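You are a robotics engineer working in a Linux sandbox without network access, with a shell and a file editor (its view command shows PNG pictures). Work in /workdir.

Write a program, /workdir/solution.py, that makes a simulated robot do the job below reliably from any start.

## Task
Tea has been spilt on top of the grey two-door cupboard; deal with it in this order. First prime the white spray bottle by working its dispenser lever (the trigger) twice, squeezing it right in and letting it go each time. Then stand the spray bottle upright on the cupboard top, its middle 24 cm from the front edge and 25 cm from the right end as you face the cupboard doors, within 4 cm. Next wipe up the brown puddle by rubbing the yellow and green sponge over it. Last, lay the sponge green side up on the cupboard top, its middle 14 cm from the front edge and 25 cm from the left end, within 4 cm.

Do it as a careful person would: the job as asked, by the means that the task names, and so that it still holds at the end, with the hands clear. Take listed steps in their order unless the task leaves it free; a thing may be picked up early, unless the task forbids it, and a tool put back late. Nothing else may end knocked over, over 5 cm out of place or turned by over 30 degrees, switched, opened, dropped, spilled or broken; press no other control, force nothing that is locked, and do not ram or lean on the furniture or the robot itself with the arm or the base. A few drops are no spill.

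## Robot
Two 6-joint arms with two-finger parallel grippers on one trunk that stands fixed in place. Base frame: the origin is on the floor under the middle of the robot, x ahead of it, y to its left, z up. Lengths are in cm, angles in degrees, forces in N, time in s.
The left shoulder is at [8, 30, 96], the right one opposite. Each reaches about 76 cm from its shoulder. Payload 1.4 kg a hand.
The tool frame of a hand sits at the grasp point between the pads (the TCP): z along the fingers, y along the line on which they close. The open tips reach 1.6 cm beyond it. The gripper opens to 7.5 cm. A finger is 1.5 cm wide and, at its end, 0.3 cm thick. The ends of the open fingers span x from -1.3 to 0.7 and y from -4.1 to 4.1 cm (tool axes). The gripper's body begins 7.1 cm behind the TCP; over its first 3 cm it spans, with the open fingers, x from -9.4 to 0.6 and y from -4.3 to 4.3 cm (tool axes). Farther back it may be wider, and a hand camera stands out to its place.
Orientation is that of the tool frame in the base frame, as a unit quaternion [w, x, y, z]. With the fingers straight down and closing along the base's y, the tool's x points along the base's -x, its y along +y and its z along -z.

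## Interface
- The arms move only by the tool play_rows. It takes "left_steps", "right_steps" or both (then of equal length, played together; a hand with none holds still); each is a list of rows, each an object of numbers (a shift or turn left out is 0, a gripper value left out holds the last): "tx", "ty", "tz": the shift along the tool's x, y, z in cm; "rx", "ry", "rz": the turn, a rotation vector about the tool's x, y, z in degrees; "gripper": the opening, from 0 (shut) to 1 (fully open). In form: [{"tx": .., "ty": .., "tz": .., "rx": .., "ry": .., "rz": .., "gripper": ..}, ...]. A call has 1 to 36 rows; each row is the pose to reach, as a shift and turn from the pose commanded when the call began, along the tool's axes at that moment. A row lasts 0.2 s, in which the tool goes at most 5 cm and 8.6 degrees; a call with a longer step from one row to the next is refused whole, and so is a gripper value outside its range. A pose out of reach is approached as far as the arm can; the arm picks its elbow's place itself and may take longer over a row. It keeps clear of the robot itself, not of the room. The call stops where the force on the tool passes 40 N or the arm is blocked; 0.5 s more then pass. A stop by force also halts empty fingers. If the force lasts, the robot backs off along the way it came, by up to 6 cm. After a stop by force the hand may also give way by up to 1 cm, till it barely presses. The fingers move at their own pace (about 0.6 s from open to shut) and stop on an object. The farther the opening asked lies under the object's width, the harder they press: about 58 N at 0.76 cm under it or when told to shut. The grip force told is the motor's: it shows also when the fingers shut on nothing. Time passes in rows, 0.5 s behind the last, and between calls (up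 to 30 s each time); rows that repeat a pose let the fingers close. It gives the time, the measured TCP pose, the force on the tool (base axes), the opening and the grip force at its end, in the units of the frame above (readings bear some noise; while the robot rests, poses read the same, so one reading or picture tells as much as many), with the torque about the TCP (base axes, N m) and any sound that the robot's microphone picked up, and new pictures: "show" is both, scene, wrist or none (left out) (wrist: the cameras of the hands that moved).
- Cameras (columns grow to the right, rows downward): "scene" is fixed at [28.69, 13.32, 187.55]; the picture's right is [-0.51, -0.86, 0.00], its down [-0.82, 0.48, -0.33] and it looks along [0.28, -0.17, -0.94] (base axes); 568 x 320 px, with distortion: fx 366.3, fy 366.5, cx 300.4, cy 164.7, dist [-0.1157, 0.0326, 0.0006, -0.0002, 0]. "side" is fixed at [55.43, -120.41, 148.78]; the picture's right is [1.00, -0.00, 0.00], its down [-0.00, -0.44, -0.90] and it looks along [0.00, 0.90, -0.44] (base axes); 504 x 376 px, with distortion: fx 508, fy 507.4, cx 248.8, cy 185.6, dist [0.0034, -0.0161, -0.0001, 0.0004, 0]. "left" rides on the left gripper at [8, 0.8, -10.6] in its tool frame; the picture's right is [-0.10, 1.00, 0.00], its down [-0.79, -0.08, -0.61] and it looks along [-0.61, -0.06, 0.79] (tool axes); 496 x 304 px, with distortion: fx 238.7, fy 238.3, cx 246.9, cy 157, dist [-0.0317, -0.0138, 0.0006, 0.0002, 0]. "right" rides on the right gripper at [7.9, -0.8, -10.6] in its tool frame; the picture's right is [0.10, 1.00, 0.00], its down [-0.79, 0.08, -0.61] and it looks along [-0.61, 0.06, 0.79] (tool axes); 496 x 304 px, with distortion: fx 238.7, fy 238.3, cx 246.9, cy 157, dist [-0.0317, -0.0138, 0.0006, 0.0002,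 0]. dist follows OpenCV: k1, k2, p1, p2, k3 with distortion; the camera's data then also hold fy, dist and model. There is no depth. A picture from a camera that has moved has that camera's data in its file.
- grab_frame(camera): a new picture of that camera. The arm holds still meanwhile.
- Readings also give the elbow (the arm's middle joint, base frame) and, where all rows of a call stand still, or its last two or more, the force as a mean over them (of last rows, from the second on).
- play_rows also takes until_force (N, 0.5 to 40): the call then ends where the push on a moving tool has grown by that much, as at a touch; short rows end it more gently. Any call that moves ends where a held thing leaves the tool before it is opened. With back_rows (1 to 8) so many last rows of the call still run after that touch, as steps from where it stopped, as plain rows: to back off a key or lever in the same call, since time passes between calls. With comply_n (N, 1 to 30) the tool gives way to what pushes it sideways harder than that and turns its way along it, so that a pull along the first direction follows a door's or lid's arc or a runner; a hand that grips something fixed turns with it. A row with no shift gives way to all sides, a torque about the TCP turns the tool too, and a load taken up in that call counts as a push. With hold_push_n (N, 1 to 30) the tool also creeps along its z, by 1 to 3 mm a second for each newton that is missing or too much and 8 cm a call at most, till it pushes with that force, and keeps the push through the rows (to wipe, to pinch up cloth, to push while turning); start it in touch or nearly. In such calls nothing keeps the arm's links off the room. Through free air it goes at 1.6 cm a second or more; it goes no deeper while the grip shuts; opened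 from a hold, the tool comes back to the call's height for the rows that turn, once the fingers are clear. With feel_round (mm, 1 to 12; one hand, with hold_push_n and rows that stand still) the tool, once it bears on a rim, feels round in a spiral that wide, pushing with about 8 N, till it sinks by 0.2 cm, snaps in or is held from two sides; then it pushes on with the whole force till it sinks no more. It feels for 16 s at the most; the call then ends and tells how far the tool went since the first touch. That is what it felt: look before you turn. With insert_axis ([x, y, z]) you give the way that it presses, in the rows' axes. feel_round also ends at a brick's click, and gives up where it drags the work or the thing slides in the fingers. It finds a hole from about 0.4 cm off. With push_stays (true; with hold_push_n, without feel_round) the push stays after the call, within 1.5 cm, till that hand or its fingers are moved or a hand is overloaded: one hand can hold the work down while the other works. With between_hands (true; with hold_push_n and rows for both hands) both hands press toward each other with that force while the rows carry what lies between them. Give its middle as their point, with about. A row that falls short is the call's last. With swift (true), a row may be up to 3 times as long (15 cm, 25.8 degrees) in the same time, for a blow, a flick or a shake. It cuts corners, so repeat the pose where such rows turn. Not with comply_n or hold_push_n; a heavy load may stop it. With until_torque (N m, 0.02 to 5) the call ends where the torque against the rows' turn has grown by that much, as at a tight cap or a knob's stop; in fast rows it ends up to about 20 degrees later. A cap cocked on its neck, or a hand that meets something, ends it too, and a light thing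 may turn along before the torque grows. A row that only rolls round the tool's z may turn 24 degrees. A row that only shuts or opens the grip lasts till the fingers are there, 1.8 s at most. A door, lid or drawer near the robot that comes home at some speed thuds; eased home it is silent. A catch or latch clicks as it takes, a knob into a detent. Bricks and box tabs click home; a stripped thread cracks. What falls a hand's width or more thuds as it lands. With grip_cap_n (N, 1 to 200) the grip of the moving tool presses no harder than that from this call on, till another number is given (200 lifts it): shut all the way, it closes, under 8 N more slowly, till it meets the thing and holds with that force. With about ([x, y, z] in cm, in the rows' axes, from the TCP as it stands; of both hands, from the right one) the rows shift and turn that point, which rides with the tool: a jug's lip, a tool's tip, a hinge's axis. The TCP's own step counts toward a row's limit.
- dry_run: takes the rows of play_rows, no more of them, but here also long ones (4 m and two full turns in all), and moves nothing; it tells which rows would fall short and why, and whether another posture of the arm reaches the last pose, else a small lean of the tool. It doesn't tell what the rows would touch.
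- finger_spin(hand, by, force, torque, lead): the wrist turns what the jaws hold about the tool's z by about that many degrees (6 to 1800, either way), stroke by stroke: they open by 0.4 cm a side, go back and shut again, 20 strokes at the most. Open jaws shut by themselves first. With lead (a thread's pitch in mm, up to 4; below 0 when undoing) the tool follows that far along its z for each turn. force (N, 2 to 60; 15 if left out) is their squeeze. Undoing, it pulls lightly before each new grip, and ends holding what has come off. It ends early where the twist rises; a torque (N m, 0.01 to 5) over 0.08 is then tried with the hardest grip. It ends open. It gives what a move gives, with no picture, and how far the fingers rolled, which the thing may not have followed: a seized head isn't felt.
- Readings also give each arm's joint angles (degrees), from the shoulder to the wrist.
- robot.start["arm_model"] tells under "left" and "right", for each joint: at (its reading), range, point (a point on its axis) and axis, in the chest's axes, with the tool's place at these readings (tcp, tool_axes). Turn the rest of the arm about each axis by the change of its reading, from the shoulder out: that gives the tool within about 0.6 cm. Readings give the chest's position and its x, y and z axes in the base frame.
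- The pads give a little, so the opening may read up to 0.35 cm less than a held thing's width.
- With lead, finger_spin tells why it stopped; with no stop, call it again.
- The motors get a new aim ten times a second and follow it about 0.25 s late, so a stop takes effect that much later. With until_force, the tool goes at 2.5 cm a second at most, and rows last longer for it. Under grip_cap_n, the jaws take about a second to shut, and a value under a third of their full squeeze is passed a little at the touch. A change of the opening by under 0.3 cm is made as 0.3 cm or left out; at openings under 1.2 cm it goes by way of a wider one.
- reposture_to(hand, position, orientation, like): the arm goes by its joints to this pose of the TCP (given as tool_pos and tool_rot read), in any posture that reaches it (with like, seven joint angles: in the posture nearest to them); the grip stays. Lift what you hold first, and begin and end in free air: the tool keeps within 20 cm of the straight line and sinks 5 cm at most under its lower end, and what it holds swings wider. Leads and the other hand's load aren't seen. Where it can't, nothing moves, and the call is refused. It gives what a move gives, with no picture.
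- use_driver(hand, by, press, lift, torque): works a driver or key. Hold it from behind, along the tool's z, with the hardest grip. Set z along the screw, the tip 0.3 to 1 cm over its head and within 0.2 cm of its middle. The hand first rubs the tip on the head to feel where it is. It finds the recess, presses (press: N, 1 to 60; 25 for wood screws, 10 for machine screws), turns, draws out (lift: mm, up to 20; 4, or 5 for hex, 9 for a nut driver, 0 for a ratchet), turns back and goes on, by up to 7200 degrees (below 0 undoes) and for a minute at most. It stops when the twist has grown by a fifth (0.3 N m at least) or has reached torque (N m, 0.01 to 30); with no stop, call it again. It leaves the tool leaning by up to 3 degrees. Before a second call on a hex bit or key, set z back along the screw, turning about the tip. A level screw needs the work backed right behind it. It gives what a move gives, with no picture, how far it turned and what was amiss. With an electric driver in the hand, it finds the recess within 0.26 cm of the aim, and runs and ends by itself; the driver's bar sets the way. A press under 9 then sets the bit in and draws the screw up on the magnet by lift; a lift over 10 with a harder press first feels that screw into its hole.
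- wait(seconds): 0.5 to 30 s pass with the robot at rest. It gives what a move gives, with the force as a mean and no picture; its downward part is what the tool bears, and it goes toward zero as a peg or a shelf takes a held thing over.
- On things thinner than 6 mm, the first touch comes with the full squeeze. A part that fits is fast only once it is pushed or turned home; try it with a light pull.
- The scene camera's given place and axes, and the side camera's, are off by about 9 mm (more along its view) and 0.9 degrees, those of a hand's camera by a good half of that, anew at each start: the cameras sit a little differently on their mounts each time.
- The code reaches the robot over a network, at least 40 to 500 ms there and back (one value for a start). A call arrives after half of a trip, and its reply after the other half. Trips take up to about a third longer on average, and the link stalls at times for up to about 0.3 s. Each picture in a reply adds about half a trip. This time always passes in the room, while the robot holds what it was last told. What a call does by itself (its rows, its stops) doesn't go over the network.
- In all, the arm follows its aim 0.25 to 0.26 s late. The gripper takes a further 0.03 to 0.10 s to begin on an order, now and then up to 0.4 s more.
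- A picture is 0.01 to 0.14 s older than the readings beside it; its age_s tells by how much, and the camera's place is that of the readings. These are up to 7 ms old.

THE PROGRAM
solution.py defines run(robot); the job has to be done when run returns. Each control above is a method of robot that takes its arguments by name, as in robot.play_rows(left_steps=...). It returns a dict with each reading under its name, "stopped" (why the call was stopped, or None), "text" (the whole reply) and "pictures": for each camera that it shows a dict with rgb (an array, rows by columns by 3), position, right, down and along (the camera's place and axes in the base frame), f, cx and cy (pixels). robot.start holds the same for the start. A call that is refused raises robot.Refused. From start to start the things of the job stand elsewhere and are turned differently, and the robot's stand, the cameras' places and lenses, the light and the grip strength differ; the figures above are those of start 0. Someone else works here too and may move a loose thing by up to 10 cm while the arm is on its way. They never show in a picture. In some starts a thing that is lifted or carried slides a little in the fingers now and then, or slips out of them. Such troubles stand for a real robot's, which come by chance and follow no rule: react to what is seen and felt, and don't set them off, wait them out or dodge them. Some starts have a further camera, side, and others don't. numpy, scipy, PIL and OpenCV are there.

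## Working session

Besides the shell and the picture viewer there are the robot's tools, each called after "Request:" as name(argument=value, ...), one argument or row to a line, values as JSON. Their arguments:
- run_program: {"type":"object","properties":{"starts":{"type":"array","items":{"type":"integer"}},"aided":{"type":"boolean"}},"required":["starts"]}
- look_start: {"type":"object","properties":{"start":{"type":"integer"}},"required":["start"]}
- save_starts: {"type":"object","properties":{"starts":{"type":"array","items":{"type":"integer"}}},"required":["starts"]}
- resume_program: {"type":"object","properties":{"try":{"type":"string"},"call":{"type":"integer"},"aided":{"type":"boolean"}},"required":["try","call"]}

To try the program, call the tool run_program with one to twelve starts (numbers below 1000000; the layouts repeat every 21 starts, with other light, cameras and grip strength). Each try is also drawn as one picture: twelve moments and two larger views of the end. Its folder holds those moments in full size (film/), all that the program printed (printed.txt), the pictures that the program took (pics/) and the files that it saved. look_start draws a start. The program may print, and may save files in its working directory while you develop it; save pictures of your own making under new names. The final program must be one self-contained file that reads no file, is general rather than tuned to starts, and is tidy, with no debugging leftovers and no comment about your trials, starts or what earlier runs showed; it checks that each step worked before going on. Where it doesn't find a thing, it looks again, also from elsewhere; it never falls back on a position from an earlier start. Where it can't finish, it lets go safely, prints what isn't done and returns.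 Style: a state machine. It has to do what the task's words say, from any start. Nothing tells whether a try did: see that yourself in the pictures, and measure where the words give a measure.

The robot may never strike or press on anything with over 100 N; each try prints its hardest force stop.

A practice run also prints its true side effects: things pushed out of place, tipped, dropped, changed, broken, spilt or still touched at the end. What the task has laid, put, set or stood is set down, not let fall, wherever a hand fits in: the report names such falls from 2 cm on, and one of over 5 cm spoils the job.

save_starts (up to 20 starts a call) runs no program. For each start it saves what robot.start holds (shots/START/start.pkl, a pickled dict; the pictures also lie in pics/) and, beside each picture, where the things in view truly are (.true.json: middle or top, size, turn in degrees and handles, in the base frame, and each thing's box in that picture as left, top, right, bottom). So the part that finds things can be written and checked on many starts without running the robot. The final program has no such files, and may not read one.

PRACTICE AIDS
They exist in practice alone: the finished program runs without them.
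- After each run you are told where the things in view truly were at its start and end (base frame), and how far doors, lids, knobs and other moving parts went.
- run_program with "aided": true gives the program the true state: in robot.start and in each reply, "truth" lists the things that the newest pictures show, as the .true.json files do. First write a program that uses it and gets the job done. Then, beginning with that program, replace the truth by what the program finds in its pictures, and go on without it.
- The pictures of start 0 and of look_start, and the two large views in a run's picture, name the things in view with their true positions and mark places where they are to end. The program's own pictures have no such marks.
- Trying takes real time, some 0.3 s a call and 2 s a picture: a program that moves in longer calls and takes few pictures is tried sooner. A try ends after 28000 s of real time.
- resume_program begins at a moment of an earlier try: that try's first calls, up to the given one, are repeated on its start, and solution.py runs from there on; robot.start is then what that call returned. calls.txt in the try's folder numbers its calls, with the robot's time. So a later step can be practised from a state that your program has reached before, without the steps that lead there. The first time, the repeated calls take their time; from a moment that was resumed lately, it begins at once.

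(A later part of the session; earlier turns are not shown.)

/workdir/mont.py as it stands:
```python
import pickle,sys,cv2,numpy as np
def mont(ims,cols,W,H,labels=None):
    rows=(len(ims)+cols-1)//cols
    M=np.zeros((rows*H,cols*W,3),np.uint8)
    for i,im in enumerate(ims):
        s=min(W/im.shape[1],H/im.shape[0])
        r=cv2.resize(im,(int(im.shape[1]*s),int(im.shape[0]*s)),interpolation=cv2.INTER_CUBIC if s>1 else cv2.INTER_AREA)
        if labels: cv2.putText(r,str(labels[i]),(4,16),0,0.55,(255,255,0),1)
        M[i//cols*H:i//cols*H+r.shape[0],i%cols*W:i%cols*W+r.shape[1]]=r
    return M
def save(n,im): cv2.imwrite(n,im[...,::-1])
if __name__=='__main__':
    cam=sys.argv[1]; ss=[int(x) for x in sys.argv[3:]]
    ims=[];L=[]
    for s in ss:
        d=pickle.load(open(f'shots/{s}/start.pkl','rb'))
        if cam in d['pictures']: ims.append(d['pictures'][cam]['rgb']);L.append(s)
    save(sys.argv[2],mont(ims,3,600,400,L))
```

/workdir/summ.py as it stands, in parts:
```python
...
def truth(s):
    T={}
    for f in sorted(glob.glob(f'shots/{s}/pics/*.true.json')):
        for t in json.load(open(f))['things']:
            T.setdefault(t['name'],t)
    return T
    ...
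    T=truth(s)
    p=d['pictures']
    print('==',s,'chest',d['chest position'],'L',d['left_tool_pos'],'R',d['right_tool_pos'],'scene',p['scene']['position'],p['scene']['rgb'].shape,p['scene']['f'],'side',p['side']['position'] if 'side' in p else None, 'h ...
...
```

View /workdir/v/a.png

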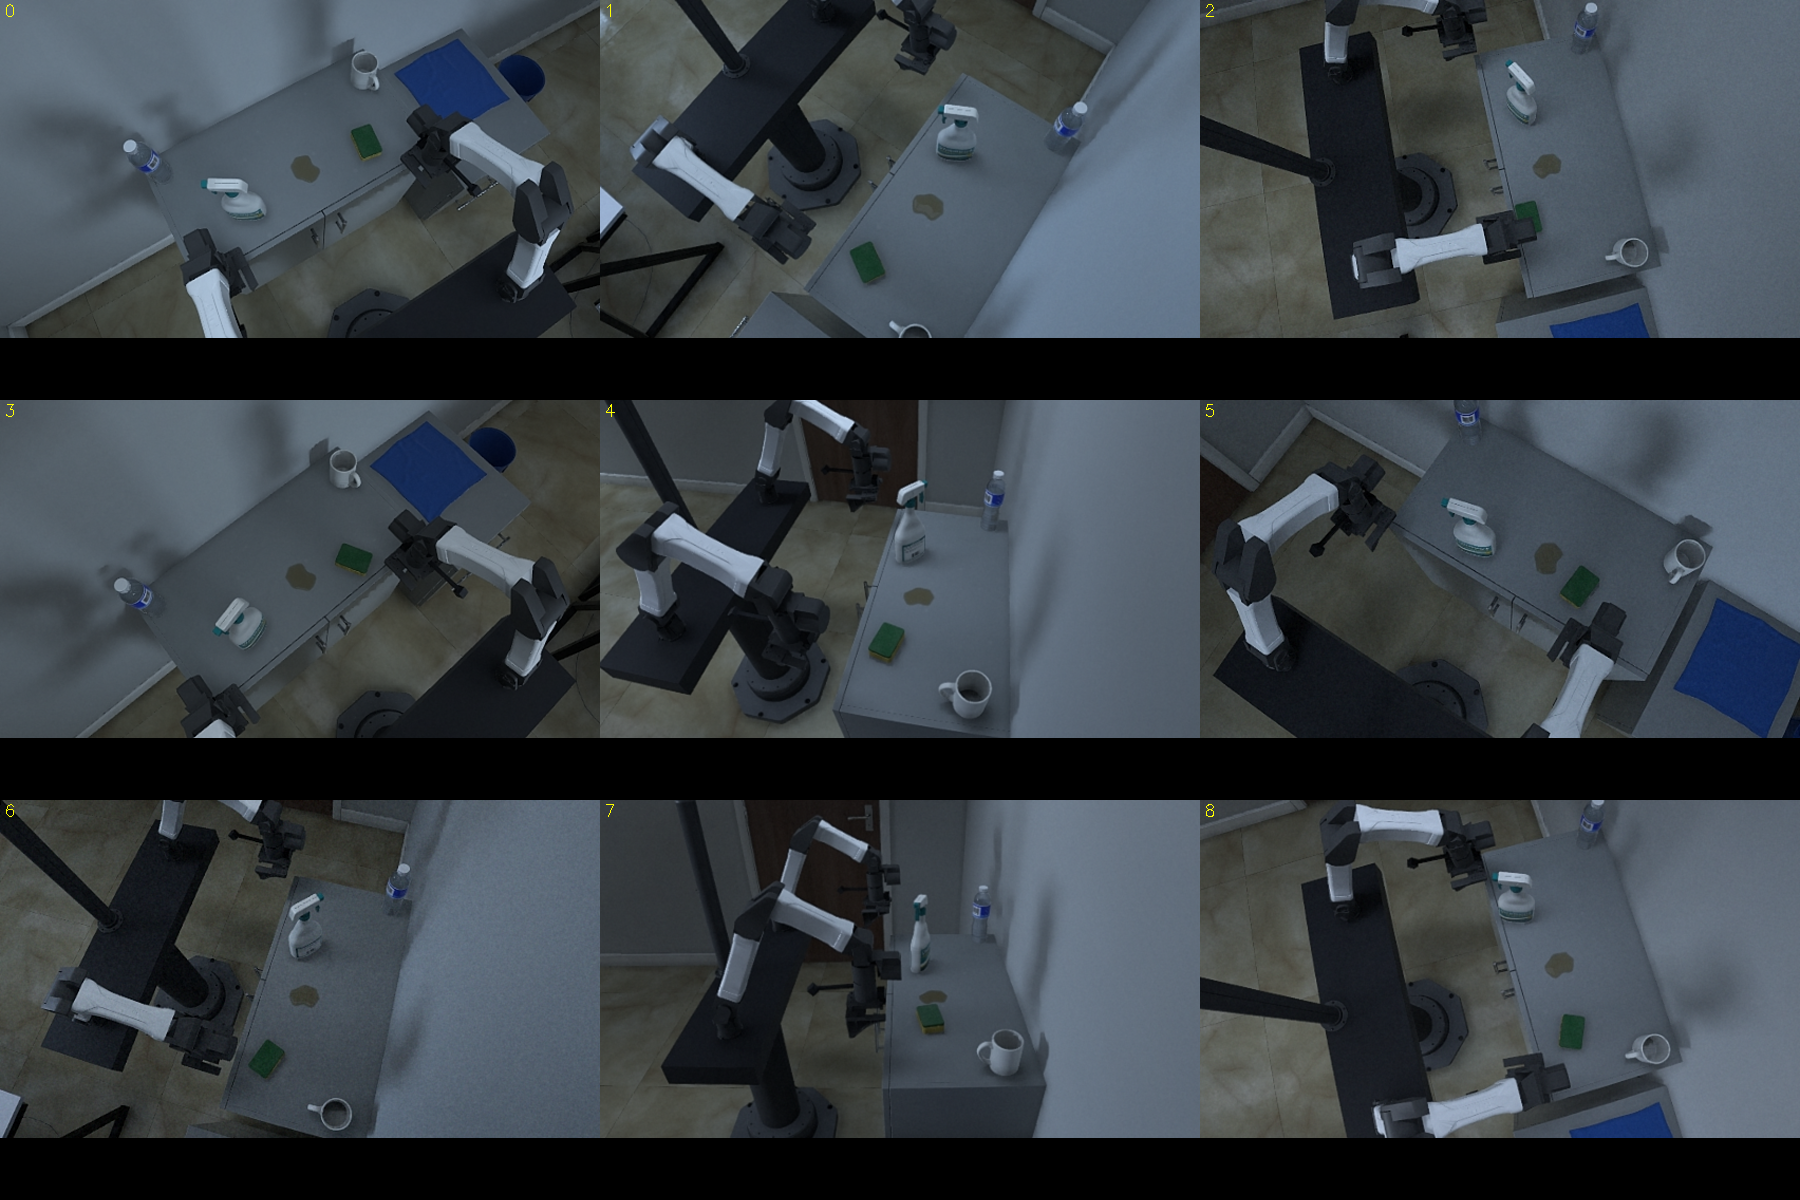

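View /workdir/v/b.png

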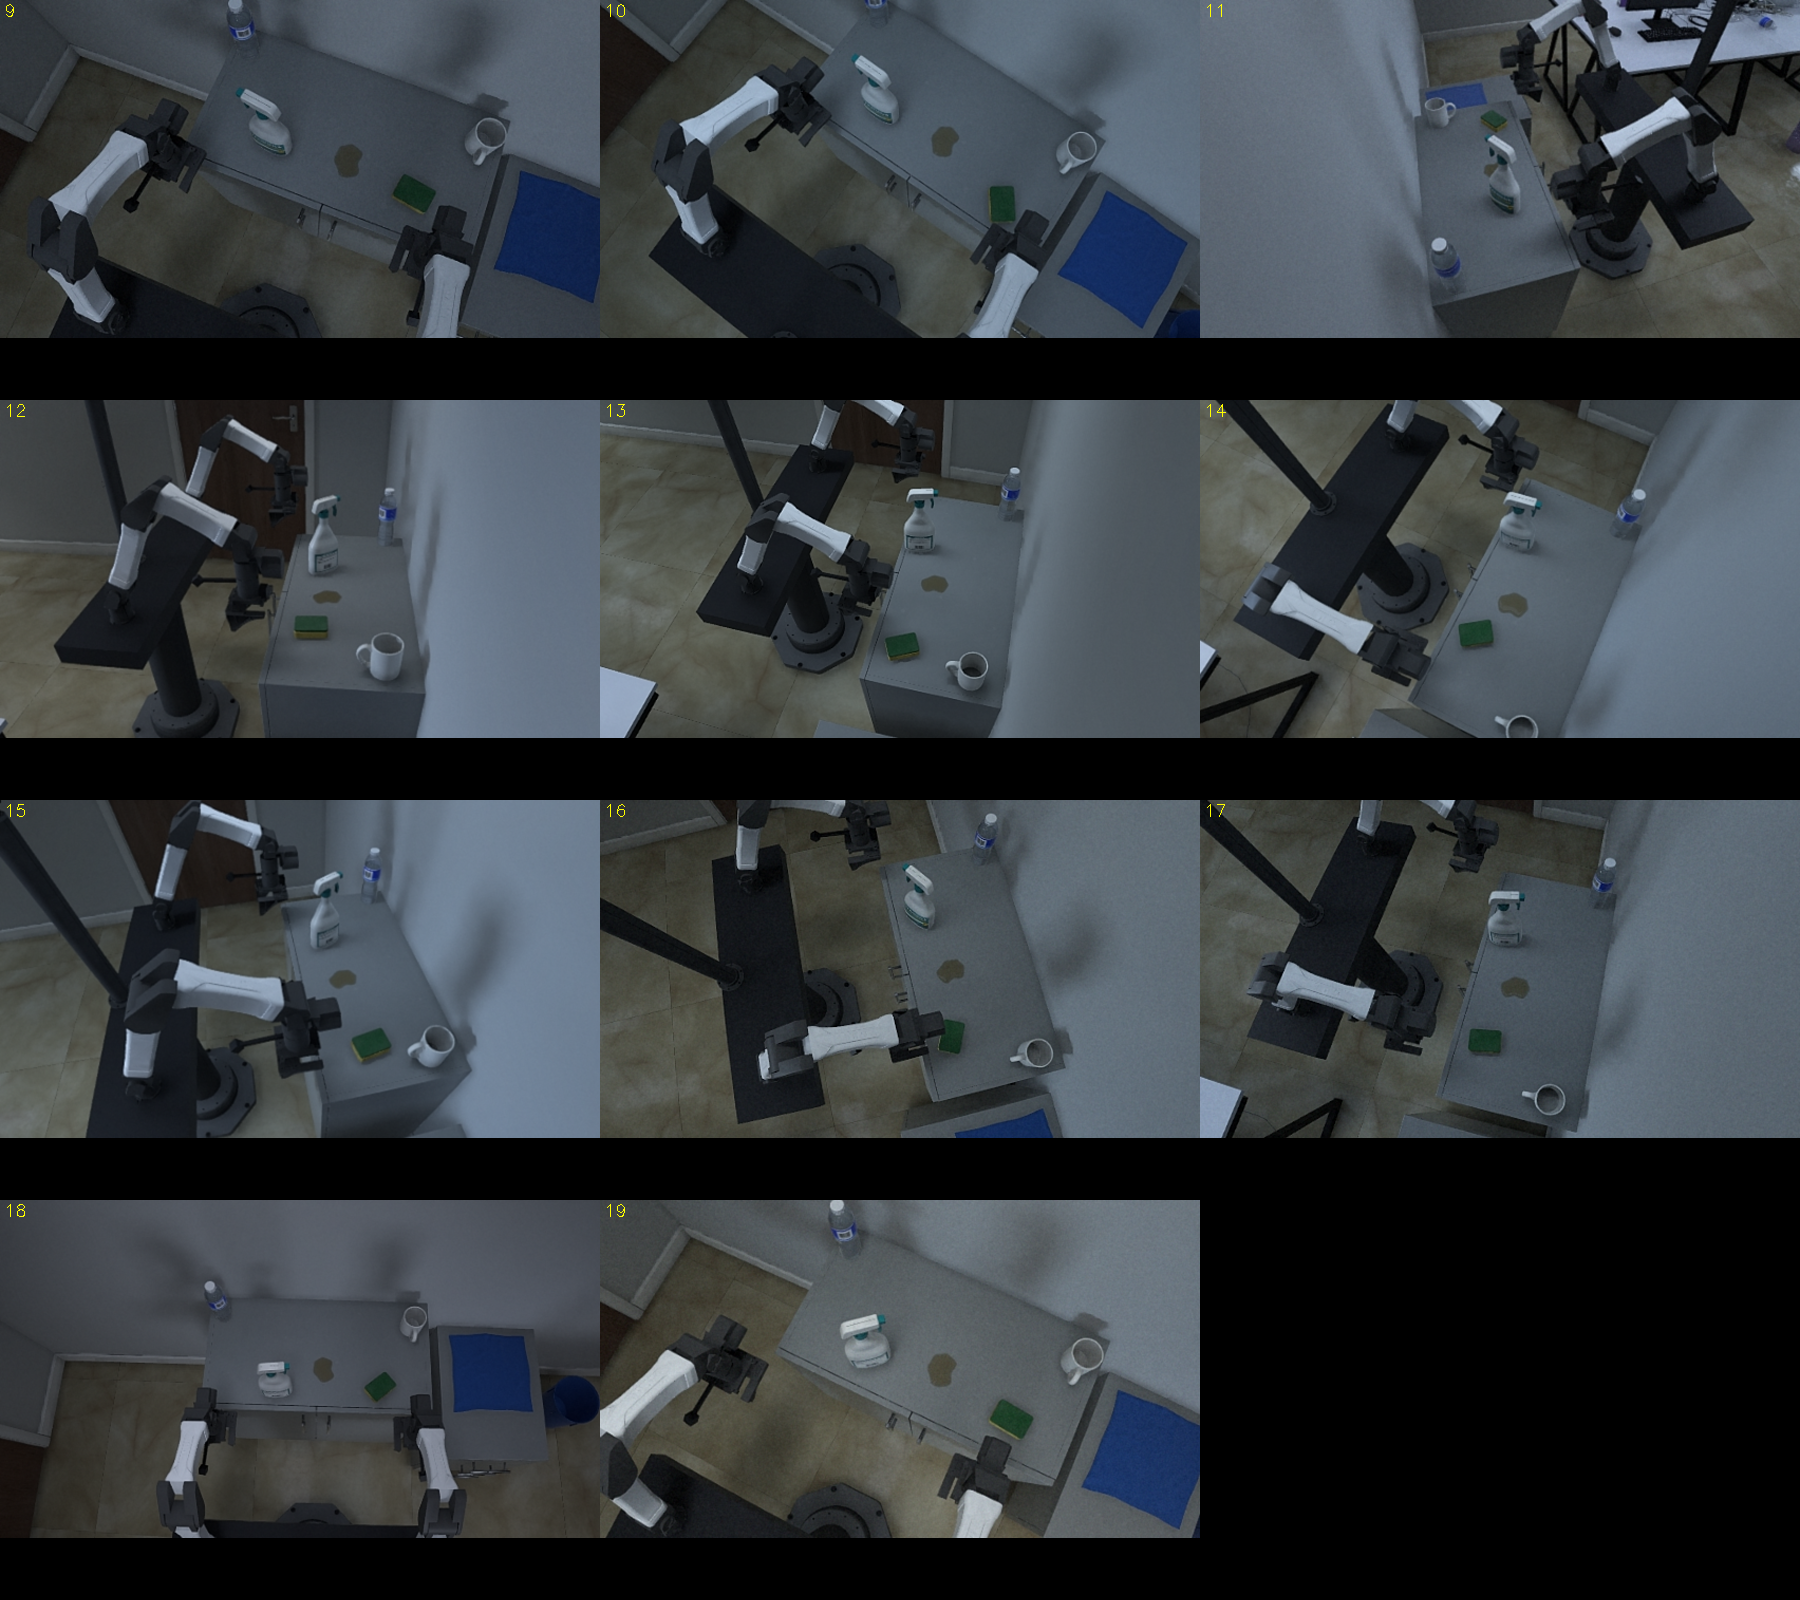

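View /workdir/v/c.png

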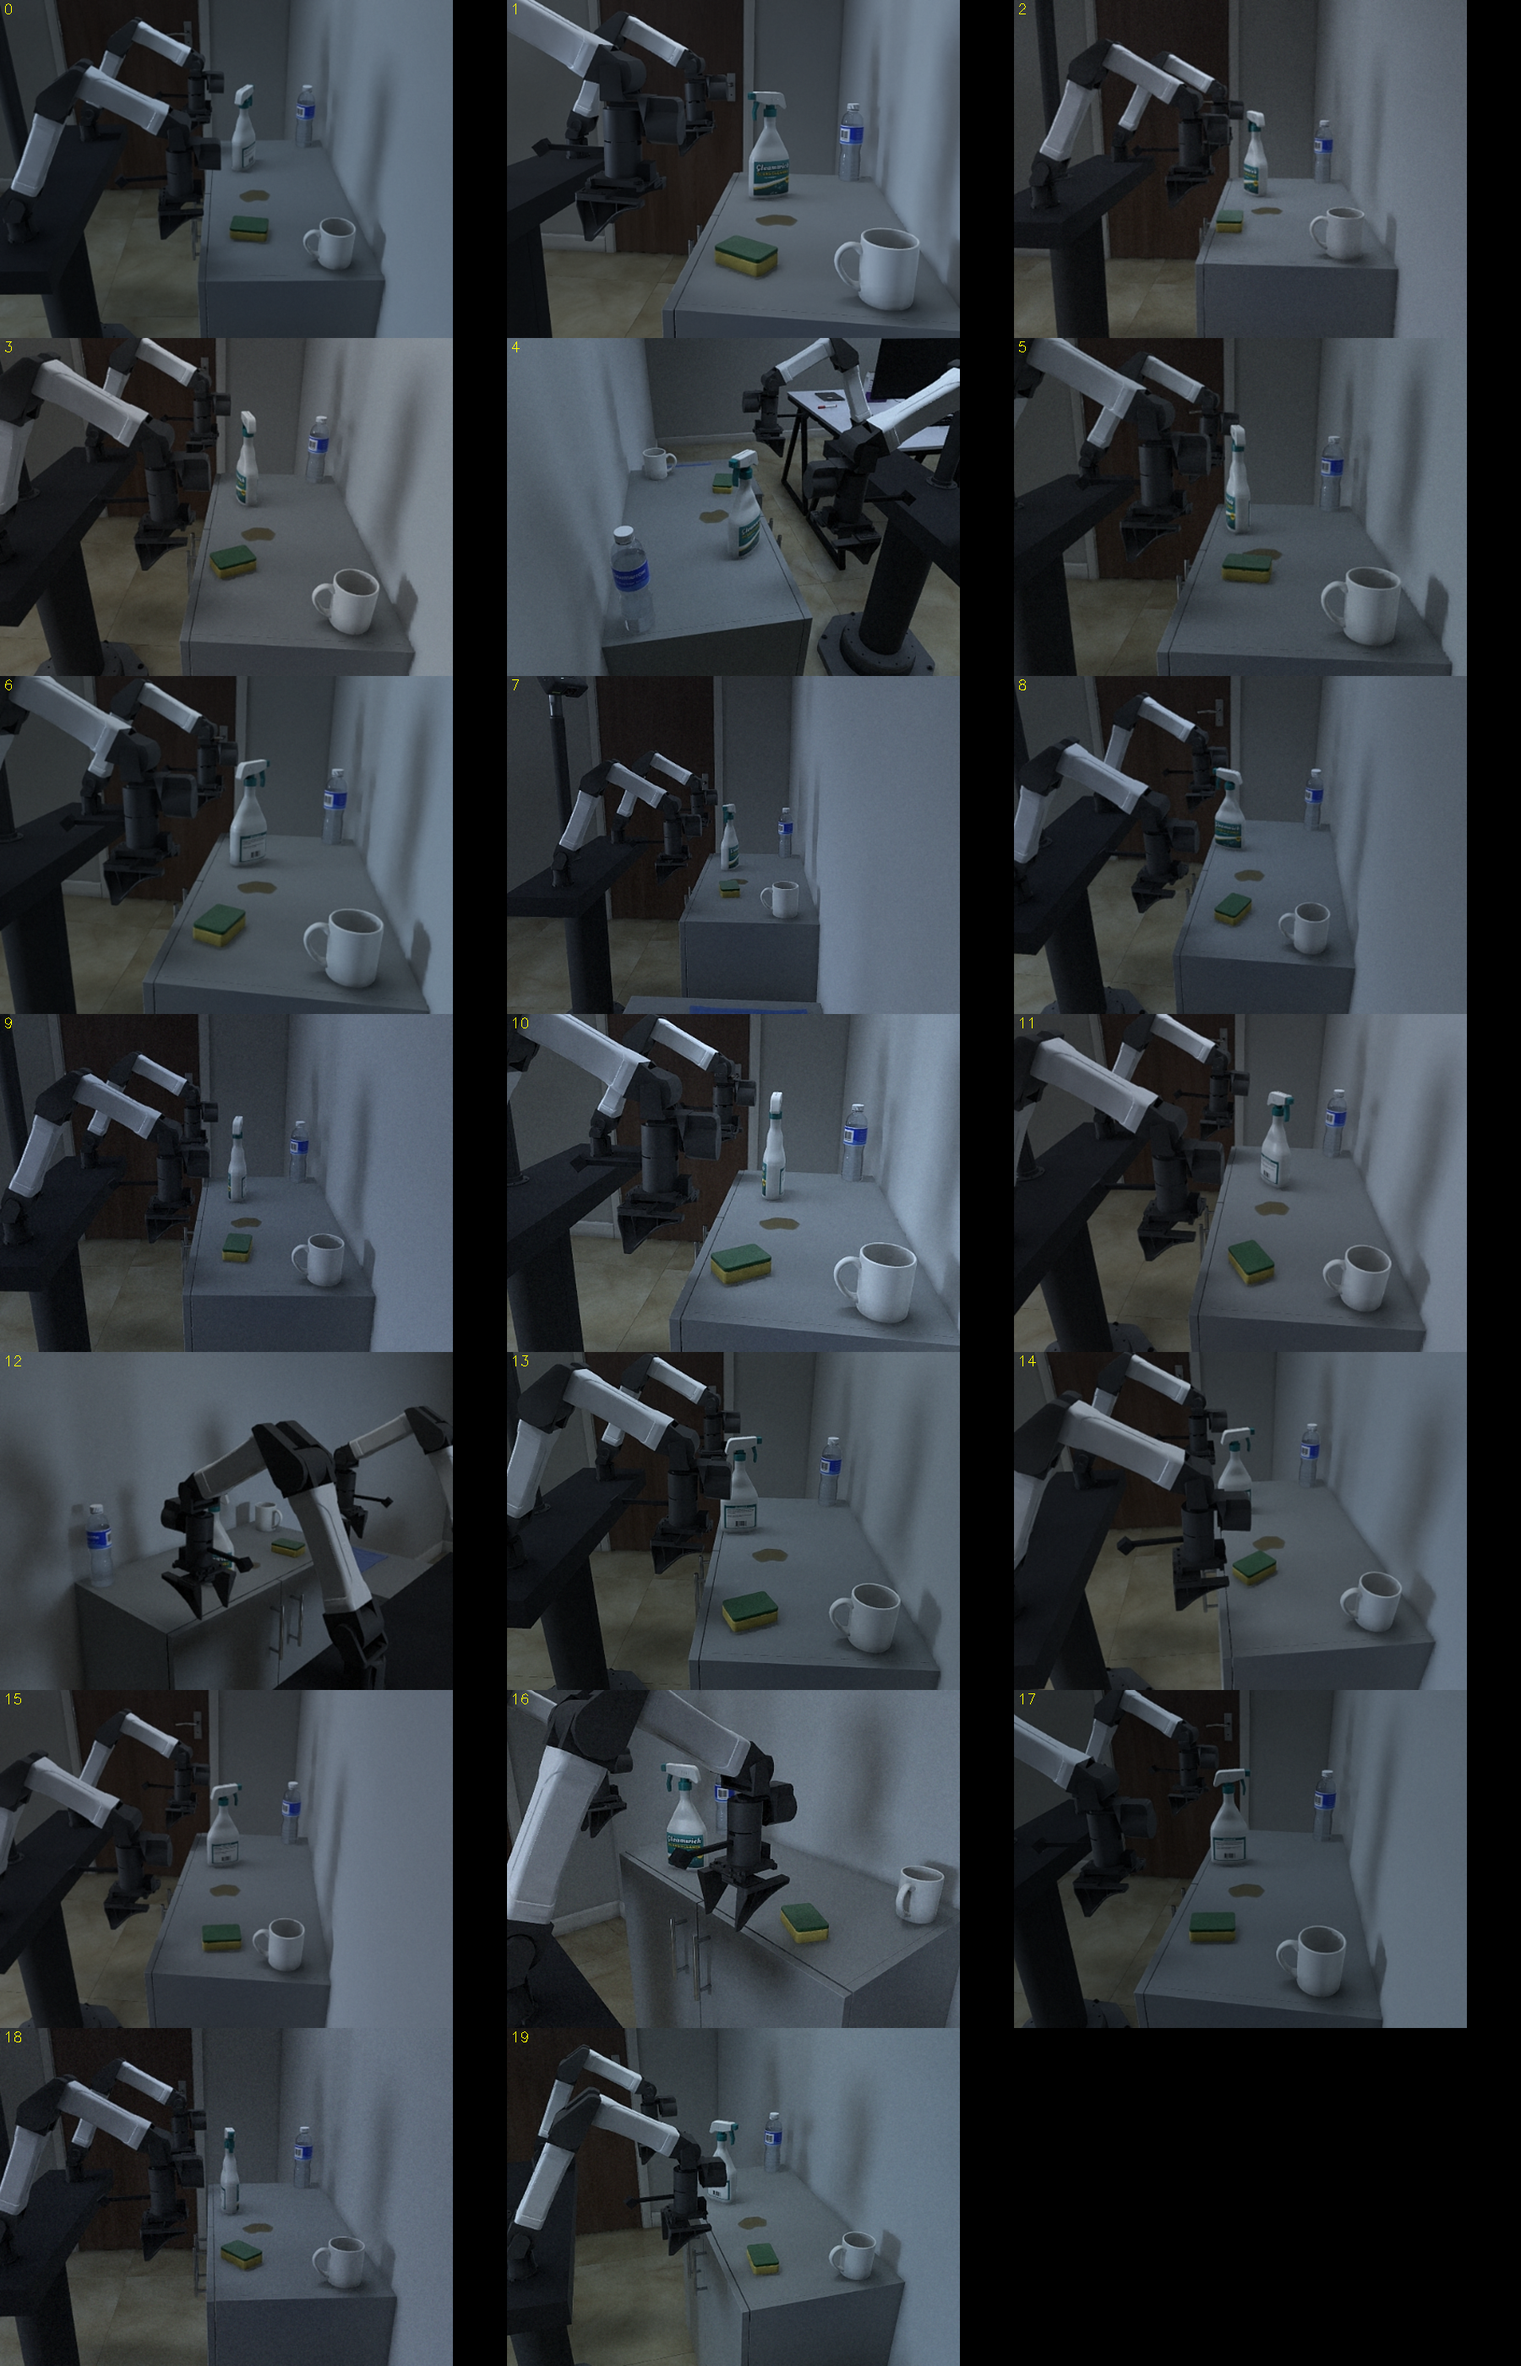

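```bash
cd /workdir && cat > cam.py <<'E'
import numpy as np, cv2, pickle
def load(s): return pickle.load(open(f'shots/{s}/start.pkl','rb'))
def proj(p,X):
    X=np.asarray(X,float); d=X-np.asarray(p['position'])
    z=d@np.asarray(p['along']); x=d@np.asarray(p['right'])/z; y=d@np.asarray(p['down'])/z
    k1,k2,p1,p2,k3=p.get('dist',[0]*5)
    r2=x*x+y*y; k=1+k1*r2+k2*r2*r2+k3*r2**3
    xd=x*k+2*p1*x*y+p2*(r2+2*x*x); yd=y*k+p1*(r2+2*y*y)+2*p2*x*y
    return np.stack([p['f']*xd+p['cx'],p.get('fy',p['f'])*yd+p['cy']],-1)
def ortho(p,o,u,v,ur,vr,res):
    a=np.arange(ur[0],ur[1],res); b=np.arange(vr[1],vr[0],-res)
    A,B=np.meshgrid(a,b)
    X=np.asarray(o)+A[...,None]*np.asarray(u)+B[...,None]*np.asarray(v)
    q=proj(p,X).astype(np.float32)
    return cv2.remap(p['rgb'],q[...,0],q[...,1],cv2.INTER_CUBIC)
E
cat > t1.py <<'E'
from cam import *; from summ import truth; from mont import *
ims=[]
for s in [1,17,13,16]:
    d=load(s);T=truth(s);b=T['spray bottle'];y=np.radians(b['yaw'])
    u=-np.array([np.cos(y),np.sin(y),0])
    o=np.array(b['centre']);o[2]=80
    im=ortho(d['pictures']['side'],o,u,[0,0,1],(-8,8),(-3,30),1/25.)
    im=np.clip(im*1.6,0,255).astype(np.uint8)
    for z in range(0,30,5): cv2.line(im,(0,(30-z)*25),(12,(30-z)*25),(255,255,0),1); cv2.putText(im,str(z),(14,(30-z)*25+4),0,.4,(255,255,0))
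    for x in range(-7,8): cv2.line(im,((x+8)*25,0),((x+8)*25,10 if x else 25),(255,255,0),1)
    t=T['spray bottle trigger']
    for P in (t['pivot'],t['centre'],t['handles'][0]):
        P=np.array(P)-o; print(s,P@u,P[2]); cv2.circle(im,(int((P@u+8)*25),int((30-P[2])*25)),3,(255,0,0),-1)
    ims.append(im)
save('v/a.png',np.hstack(ims))
E
python3 t1.py
```

```text
1 3.311702519748318 24.799999999999997
1 3.670481110163173 22.5
1 4.341091134714296 22.0
17 3.354054491540449 24.799999999999997
17 3.765342410512017 22.5
17 4.373591880086043 22.0
13 3.274773283796109 24.799999999999997
13 3.667424157175173 22.5
13 4.392724984663849 22.0
16 3.2790146899598107 24.799999999999997
16 3.720178538168285 22.5
16 4.359801136272747 22.0
```

View /workdir/v/a.png

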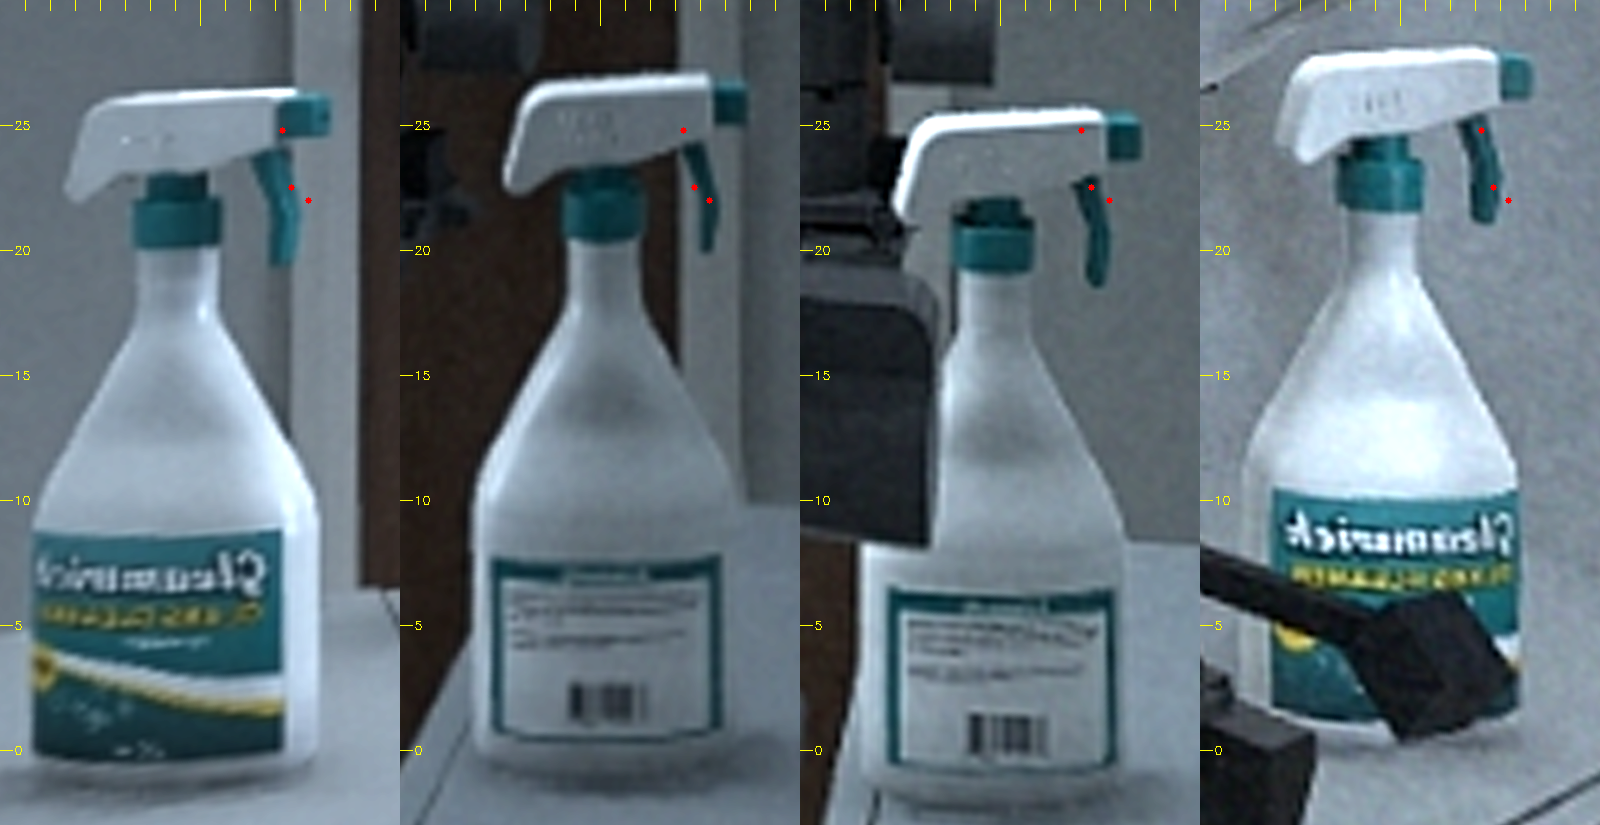

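```bash
cd /workdir && cat > t2.py <<'E'
from cam import *
from scipy.spatial.transform import Rotation as Ro
np.set_printoptions(precision=3,suppress=True)
for s in [0,1,7]:
  d=load(s)
  for h in ['left','right']:
    m=d['arm_model'][h]
    P=np.array(m['point']);A=np.array(m['axis']);at=np.array(m['at'])
    tcp=np.array(m['tcp']);R=np.array(m['tool_axes']).T
    q=np.array([0,0,0,90,0,90,0.])
    for i in range(7):
        if i==2: continue
        r=Ro.from_rotvec(A[i]*np.radians(q[i]-at[i])).as_matrix()
        for j in range(i+1,7):
            P[j]=P[i]+r@(P[j]-P[i]);A[j]=r@A[j]
        tcp=P[i]+r@(tcp-P[i]);R=r@R
    print(h,P[[0,1,3,4,5,6]].round(2).tolist(),tcp,R.T.round(3).tolist())
    if s==0: print(A.round(2).tolist())
for s in [0,1,7]:
  d=load(s)
  for h in ['left','right']:
    q=d[h+'_tool_rot'];R=Ro.from_quat([*q[1:],q[0]]).as_matrix();p=d['pictures'][h]
    print(h,R.T@(p['position']-d[h+'_tool_pos']),R.T@p['right'],R.T@p['down'],R.T@p['along'],p['f'],p['cx'],p['cy'],p['dist'])
from mont import *
ims=[np.clip(load(s)['pictures'][h]['rgb']*1.7,0,255).astype(np.uint8) for s in [1,2,3] for h in ['left','right']]
save('v/a.png',mont(ims,3,496,304))
E
python3 t2.py
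```

```text
left [[6.0, 30.0, -4.09], [8.0, 30.0, 0.0], [8.0, 29.99, 26.4], [32.5, 30.0, 32.4], [39.9, 30.0, 36.35], [43.43, 30.0, 32.4]] [56.531 30.    27.996] [[0.0, -0.0, -1.0], [0.0, 1.0, 0.0], [1.0, -0.0, 0.0]]
[[0.0, 0.0, -1.0], [-0.0, 1.0, 0.0], [0.0, 0.0, 0.0], [-0.0, 1.0, 0.0], [-0.0, 1.0, 0.0], [-0.0, -0.0, 1.0], [-1.0, 0.0, -0.0]]
right [[6.0, -30.0, -4.09], [8.0, -29.99, -0.0], [8.0, -30.0, 26.4], [32.5, -29.99, 32.4], [39.9, -30.0, 36.35], [43.43, -30.0, 32.4]] [ 56.532 -30.001  28.001] [[0.0, -0.0, -1.0], [-0.0, 1.0, -0.0], [1.0, 0.0, 0.0]]
[[0.0, 0.0, 1.0], [0.0, 1.0, 0.0], [0.0, 0.0, 0.0], [0.0, 1.0, 0.0], [0.0, 1.0, 0.0], [0.0, -0.0, -1.0], [1.0, 0.0, 0.0]]
left [[6.0, 30.0, -4.09], [8.0, 30.0, 0.0], [8.0, 29.99, 26.4], [32.5, 30.0, 32.4], [39.89, 30.0, 36.35], [43.42, 30.0, 32.4]] [56.523 29.998 27.994] [[0.0, -0.0, -1.0], [0.0, 1.0, -0.0], [1.0, -0.0, 0.0]]
right [[6.0, -30.0, -4.09], [8.0, -30.0, 0.0], [8.0, -30.0, 26.4], [32.5, -30.0, 32.4], [39.9, -30.0, 36.35], [43.43, -30.0, 32.4]] [ 56.534 -30.003  27.989] [[-0.0, 0.0, -1.0], [0.0, 1.0, 0.0], [1.0, 0.0, -0.0]]
left [[6.0, 30.0, -4.09], [8.0, 30.0, 0.0], [8.0, 30.0, 26.4], [32.5, 30.0, 32.4], [39.9, 30.0, 36.35], [43.43, 30.0, 32.4]] [56.533 29.997 28.   ] [[-0.0, -0.0, -1.0], [0.0, 1.0, -0.0], [1.0, -0.0, -0.0]]
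right [[6.0, -30.0, -4.09], [8.0, -30.0, 0.0], [8.0, -30.0, 26.4], [32.5, -30.0, 32.4], [39.9, -30.0, 36.35], [43.43, -30.0, 32.4]] [ 56.535 -30.003  28.003] [[-0.0, 0.0, -1.0], [0.0, 1.0, -0.0], [1.0, -0.0, -0.0]]
left [  7.935   0.754 -10.647] [-0.098  0.995 -0.003] [-0.787 -0.079 -0.612] [-0.609 -0.058  0.791] 238.7 246.9 157.0 [-0.032 -0.014  0.001  0.     0.   ]
right [  7.883  -0.886 -10.596] [ 0.097  0.995 -0.001] [-0.788  0.077 -0.611] [-0.608  0.06   0.792] 238.7 246.9 157.0 [-0.032 -0.014  0.001  0.     0.   ]
left [  7.952   0.75  -10.675] [-0.097  0.995 -0.001] [-0.786 -0.077 -0.613] [-0.61  -0.058  0.79 ] 238.7 246.9 157.0 [-0.032 -0.014  0.001  0.     0.   ]
right [  7.887  -0.873 -10.548] [0.1   0.995 0.001] [-0.786  0.079 -0.613] [-0.61   0.061  0.79 ] 238.7 246.9 157.0 [-0.032 -0.014  0.001  0.     0.   ]
left [  7.95   0.77 -10.65] [-0.097  0.995 -0.   ] [-0.787 -0.077 -0.613] [-0.61  -0.059  0.79 ] 238.7 246.9 157.0 [-0.032 -0.014  0.001  0.     0.   ]
right [  7.89   -0.906 -10.577] [ 0.098  0.995 -0.001] [-0.786  0.076 -0.614] [-0.611  0.061  0.789] 238.7 246.9 157.0 [-0.032 -0.014  0.001  0.     0.   ]
```

View /workdir/v/a.png

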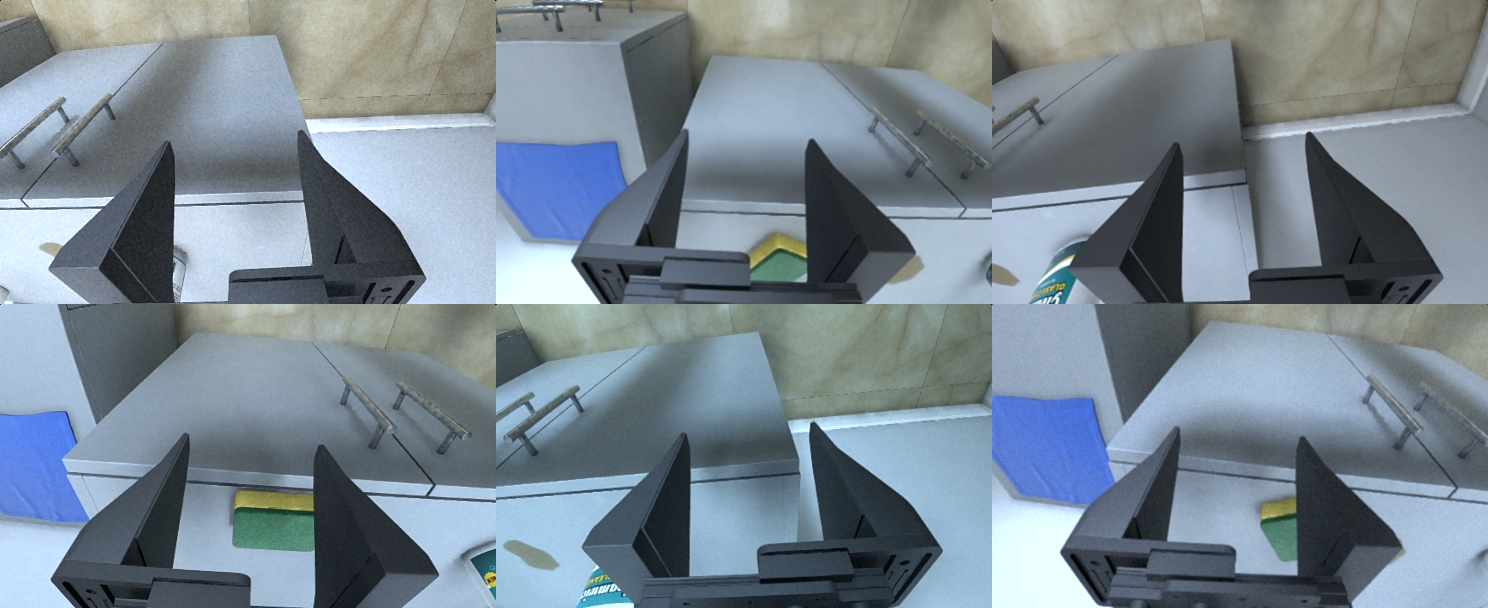

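```bash
cd /workdir && mkdir -p parts && cat > parts/x_base.py <<'E'
import numpy as np, cv2, pickle
from scipy.spatial.transform import Rotation
np.set_printoptions(precision=2,suppress=True,linewidth=200)
SIDE={'left':1,'right':-1}
def rot(v): return Rotation.from_rotvec(np.radians(v)).as_matrix()
def rotvec(R): return np.degrees(Rotation.from_matrix(R).as_rotvec())
def rz(a): return rot([0,0,a])
def q2R(q): return Rotation.from_quat([*q[1:],q[0]]).as_matrix()
def R2q(R):
    q=Rotation.from_matrix(R).as_quat(); return [float(q[3]),*map(float,q[:3])]
LEVEL=np.array([[0,0,1],[0,1,0],[-1,0,0.]])
def aim(az,pitch=0,roll=0): return rz(az)@rot([0,pitch,0])@LEVEL@rz(roll)
def ik(hand,p,R):
    W=p-4.4*R[:,0]-16.63*R[:,2]-np.array([6,30*SIDE[hand],96.])
    q1=np.arctan2(W[1],W[0]); er=np.array([np.cos(q1),np.sin(q1),0]); et=np.array([-er[1],er[0],0])
    z=R[:,2]; q5=np.arcsin(np.clip(z@et,-1,1)); pitch=np.arctan2(-z[2],z@er)
    r=np.hypot(W[0],W[1])-2-7.4*np.cos(pitch); h=W[2]+7.4*np.sin(pitch)
    D=np.hypot(r,h); a,b=26.4,25.22
    c=np.clip((D*D-a*a-b*b)/(2*a*b),-1,1); e=np.arccos(c)
    q2=np.arctan2(r,h)-np.arctan2(b*np.sin(e),a+b*c); q3=e+np.radians(13.76)
    q4=pitch+np.pi/2-q2-q3
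    x0=-np.sin(pitch)*er-np.cos(pitch)*np.array([0,0,1.])
    q6=np.arctan2(np.cross(x0,R[:,0])@z,x0@R[:,0])
    return np.degrees([q1,q2,q3,q4,q5,q6]),D
class Bot:
    def __init__(s,robot):
        s.r=robot; s.last=robot.start; s.log=[]
        s.cmd={h:s.pose(h) for h in SIDE}
    def pose(s,h): return np.array(s.last[h+'_tool_pos'],float),q2R(s.last[h+'_tool_rot'])
    def rep(s,h,tag=''):
        p,R=s.pose(h); c,C=s.cmd[h]; l=s.last
        print(tag,h,'t',l['time_s'],'p',p,'err',p-c,'rerr',rotvec(R@C.T),'F',l[h+'_wrist_force'],'w',l[h+'_width'],l[h+'_finger_force'],'q',l[h+'_joint angles'],l['stopped'])
    def rows(s,h,poses,grip=None,**kw):
        for i in range(0,len(poses),36):
            p0,R0=s.cmd[h]; rows=[]
            for p,R in poses[i:i+36]:
                t=R0.T@(p-p0); r=rotvec(R0.T@R)
                row=dict(zip(['tx','ty','tz','rx','ry','rz'],map(float,[*t,*r])))
                if grip is not None: row['gripper']=grip
                rows.append(row)
            s.last=s.r.play_rows(**{h+'_steps':rows},**kw); s.cmd[h]=poses[i:i+36][-1]
            if s.last['stopped']:
                print('STOP',s.last['text']); s.cmd[h]=s.pose(h); return False
        return True
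    def move(s,h,p,R=None,step=3,turn=7,grip=None,tag='',**kw):
        p0,R0=s.cmd[h]; p=np.array(p,float); R=R0 if R is None else R
        v=rotvec(R@R0.T); n=max(1,int(np.ceil(max(np.linalg.norm(p-p0)/step,np.linalg.norm(v)/turn))))
        ok=s.rows(h,[(p0+(p-p0)*k/n,rot(v*k/n)@R0) for k in range(1,n+1)],grip,**kw); s.rep(h,tag); return ok
    def grip(s,h,g,n=1,**kw):
        s.rows(h,[s.cmd[h]]*n,g,**kw); s.rep(h,'grip')
    def pic(s,c,tag=''):
        r=s.r.grab_frame(camera=c); p=r['pictures'][c]
        s.log.append(dict(tag=tag,cam=c,pic=p,read={k:v for k,v in s.last.items() if k not in('pictures','truth')},truth=r.get('truth')))
        pickle.dump(s.log,open('log.pkl','wb')); return r
def tr(r,n):
    for t in r.get('truth') or []:
        if t['name']==n: return t
E
cat > e1.py <<'E'
def run(robot):
    b=Bot(robot)
    print(robot.start['truth'])
    B=np.array([60.2,17.5,80.]); az=-1
    R=aim(az,0); f=R[:,2]
    b.move('left',B+[0,0,21]-f*15,R); print(b.last['text'])
    r=b.pic('left','15'); print(r.keys(), r['text'])
    b.move('right',[36,-12,103],aim(75,0)); b.pic('right')
    b.move('right',[36,-8,103],aim(80,25)); b.pic('right')
    b.move('right',[38,0,102],aim(80,25)); b.pic('right'); b.pic('scene')
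    b.move('right',[40,-30,90],aim(0,60))
    b.move('left',B+[0,0,21]-f*10,R); b.pic('left','10')
    b.move('left',B+[0,0,21]-f*6,R); b.pic('left','6')
    b.move('left',B+[0,0,21]-f*4,R); b.pic('left','4'); b.pic('side')
    b.move('left',B+[0,0,21]-f*12,R)
    b.move('left',B+[0,0,26]-f*10,aim(az,30)); b.pic('left','p30')
    b.move('left',B+[0,0,28]-f*5,aim(az,35)); b.pic('left','p35')
    b.move('left',B+[0,0,21]-f*14,aim(az,35)); b.pic('left','p35')
    b.grip('left',0.5); b.pic('left','half')
    b.grip('left',0.0); b.pic('left','shut')
    print(robot.dry_run(left_steps=[dict(tz=10),dict(tz=60)])['text'])
E
cat parts/x_base.py e1.py > solution.py; python3 -c "
from solution import *
print(ik('left',np.array([39.77,29.95,88.56]),aim(0,90)))
for p,R in [([36,-12,103],aim(75,0)),([36,-8,103],aim(80,25)),([38,0,102],aim(80,25))]: print(ik('right',np.array(p),R))
for p,R in [([45,17,101],aim(0,0)),([50,17,106],aim(0,30))]: print(ik('left',np.array(p),R))
"
```

```text
(array([-0.08, 26.86, 92.92, 60.22,  0.  , -0.08]), np.float64(39.79320757374466))
(array([  4.31,  -9.03, 148.37, -49.34,  70.69,   0.  ]), np.float64(19.947303097297873))
(array([ 17.97,  -6.88, 117.42,  24.29,  53.17, -38.51]), np.float64(31.91348825781521))
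(array([ 29.76,   3.3 , 111.86,  10.94,  44.16, -26.92]), np.float64(33.84482081240306))
(array([-30.16,  -4.87, 150.72, -55.85,  30.16,   0.  ]), np.float64(18.966358813337322))
(array([-22.24,   1.86, 102.68,  17.41,  19.13, -11.55]), np.float64(36.851454451394744))
```

Request:
run_program(
  starts=[10],
  aided=true,
)

```text
start 10: the program ran to its end; ended at 25 s after 29 calls; force stops 0; side effects: sponge was laid on the spill, not wiped over it; picture: runs/002_start10/film.png
truly, at the start (base frame, cm): spray bottle middle [60.2, 17.5, 93.5], turned -91.0 degrees; supply cupboard top top [69.8, 0.0, 80.0], turned -90.0 degrees; sponge middle [56.8, -24.6, 81.6]; mug middle [78.0, -33.0, 84.7], turned 180.0 degrees; filled water bottle middle [82.8, 35.0, 91.0], turned -180.0 degrees
truly, at the end (base frame, cm): spray bottle trigger middle [60.3, 21.2, 102.5], turned to -0.0 degrees (shut 0.0, open 20.0); spray bottle middle [60.2, 17.5, 93.5], turned -91.0 degrees; supply cupboard top top [69.8, 0.0, 80.0], turned -90.0 degrees; sponge middle [56.8, -24.6, 81.6]; mug middle [78.0, -33.0, 84.7], turned 180.0 degrees; bottle cap middle [82.8, 35.0, 101.6], turned 180.0 degrees; filled water bottle middle [82.8, 35.0, 91.0], turned -180.0 degrees
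truly, parts that move: spray bottle trigger turns from 0 (shut) to 20 (open) degrees: -0 at the start, -0 to -0 on the way, -0 at the end
position: [-0.01, 0.01, 95.99]
chest axes: [[1.0, 0.0, 0.0], [0.0, 1.0, 0.0], [0.0, 0.0, 1.0]]
dict_keys(['stopped', 'text', 'taken', 'truth', 'pictures']) taken
 right t 7.1 p [ 36.27 -12.17 103.43] err [ 0.27 -0.17  0.43] rerr [-0.09 -0.68 -0.51] F [0.2, -0.2, 4.1] w 7.49 0.1 q [4.1, -9.4, 0.0, 147.8, -48.8, 19.5, -0.3] None
 right t 8.6 p [ 35.8   -8.07 102.92] err [-0.2  -0.07 -0.08] rerr [ 0.32  0.21 -0.04] F [-4.1, -0.5, -2.8] w 7.49 0.0 q [17.8, -7.4, 0.0, 118.3, 23.6, 36.5, -38.0] None
 right t 9.9 p [ 37.65  -0.16 101.93] err [-0.35 -0.16 -0.07] rerr [-0.01  0.27  0.07] F [-4.1, -2.4, -1.0] w 7.49 0.2 q [29.7, 2.7, 0.0, 112.5, 11.2, 45.6, -27.0] None
 right t 13.3 p [ 39.84 -29.83  90.09] err [-0.16  0.17  0.09] rerr [-0.12 -0.27  0.44] F [-5.2, 0.1, -0.9] w 7.49 0.2 q [0.3, 0.1, 0.0, 125.4, 24.2, 90.0, -0.2] None
 left t 14.3 p [ 49.92  17.73 101.14] err [-0.28  0.06  0.14] rerr [-0.24  0.   -0.05] F [-5.9, 0.7, 0.4] w 7.49 0.1 q [23.7, 3.5, 0.0, 142.1, -55.6, 112.7, 0.2] None
 left t 15.4 p [ 53.93  17.65 101.32] err [-0.27  0.05  0.32] rerr [-0.33 -0.48  0.03] F [-7.2, 1.7, 0.5] w 7.49 0.0 q [21.1, 10.8, 0.0, 133.5, -54.8, 110.1, 0.2] None
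 left t 16.4 p [ 56.    17.65 101.3 ] err [-0.2   0.08  0.3 ] rerr [-0.33 -0.32  0.03] F [-5.0, 2.0, 0.8] w 7.49 0.0 q [19.9, 14.4, 0.0, 128.8, -53.6, 109.0, 0.2] None
 left t 17.8 p [ 48.48  17.62 100.72] err [ 0.28 -0.09 -0.28] rerr [ 0.17  0.89 -0.13] F [6.1, -1.9, -2.3] w 7.49 0.0 q [24.9, 1.0, 0.0, 144.8, -54.9, 113.8, 0.2] None
 left t 19.4 p [ 50.04  17.76 106.04] err [-0.16  0.09  0.04] rerr [ 0.37 -0.52 -0.11] F [-5.3, 3.0, -3.1] w 7.49 0.1 q [20.8, 0.8, 0.0, 104.1, 16.2, 107.2, 9.7] None
 left t 20.6 p [ 55.06  17.59 108.13] err [-0.14  0.    0.13] rerr [-0.14 -0.54 -0.23] F [-8.2, 2.4, -5.5] w 7.49 0.1 q [17.8, 15.0, 0.0, 79.7, 31.0, 103.6, 9.7] None
 left t 22.1 p [ 46.24  17.81 100.68] err [ 0.04  0.07 -0.32] rerr [ 0.13  0.74 -0.48] F [6.4, -2.2, 3.1] w 7.49 0.0 q [22.2, -2.5, 0.0, 115.2, 14.9, 106.8, 12.4] None
grip left t 23.4 p [ 46.22  17.82 100.7 ] err [ 0.02  0.08 -0.3 ] rerr [ 0.23  0.74 -0.18] F [3.7, -1.8, 0.8] w 3.79 0.1 q [22.3, -2.5, 0.0, 115.2, 14.9, 107.2, 12.5] None
grip left t 24.6 p [ 46.23  17.8  100.7 ] err [ 0.03  0.06 -0.3 ] rerr [ 0.28  0.59 -0.28] F [3.4, -0.7, 1.5] w 0.0 44.0 q [22.3, -2.5, 0.0, 115.2, 14.9, 107.1, 12.5] None
left hand would fall short: row 2 (row 2: the arm is stretched; short by 24.3 cm and 0.0 degrees; no clear posture reaches the last pose from here)
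```

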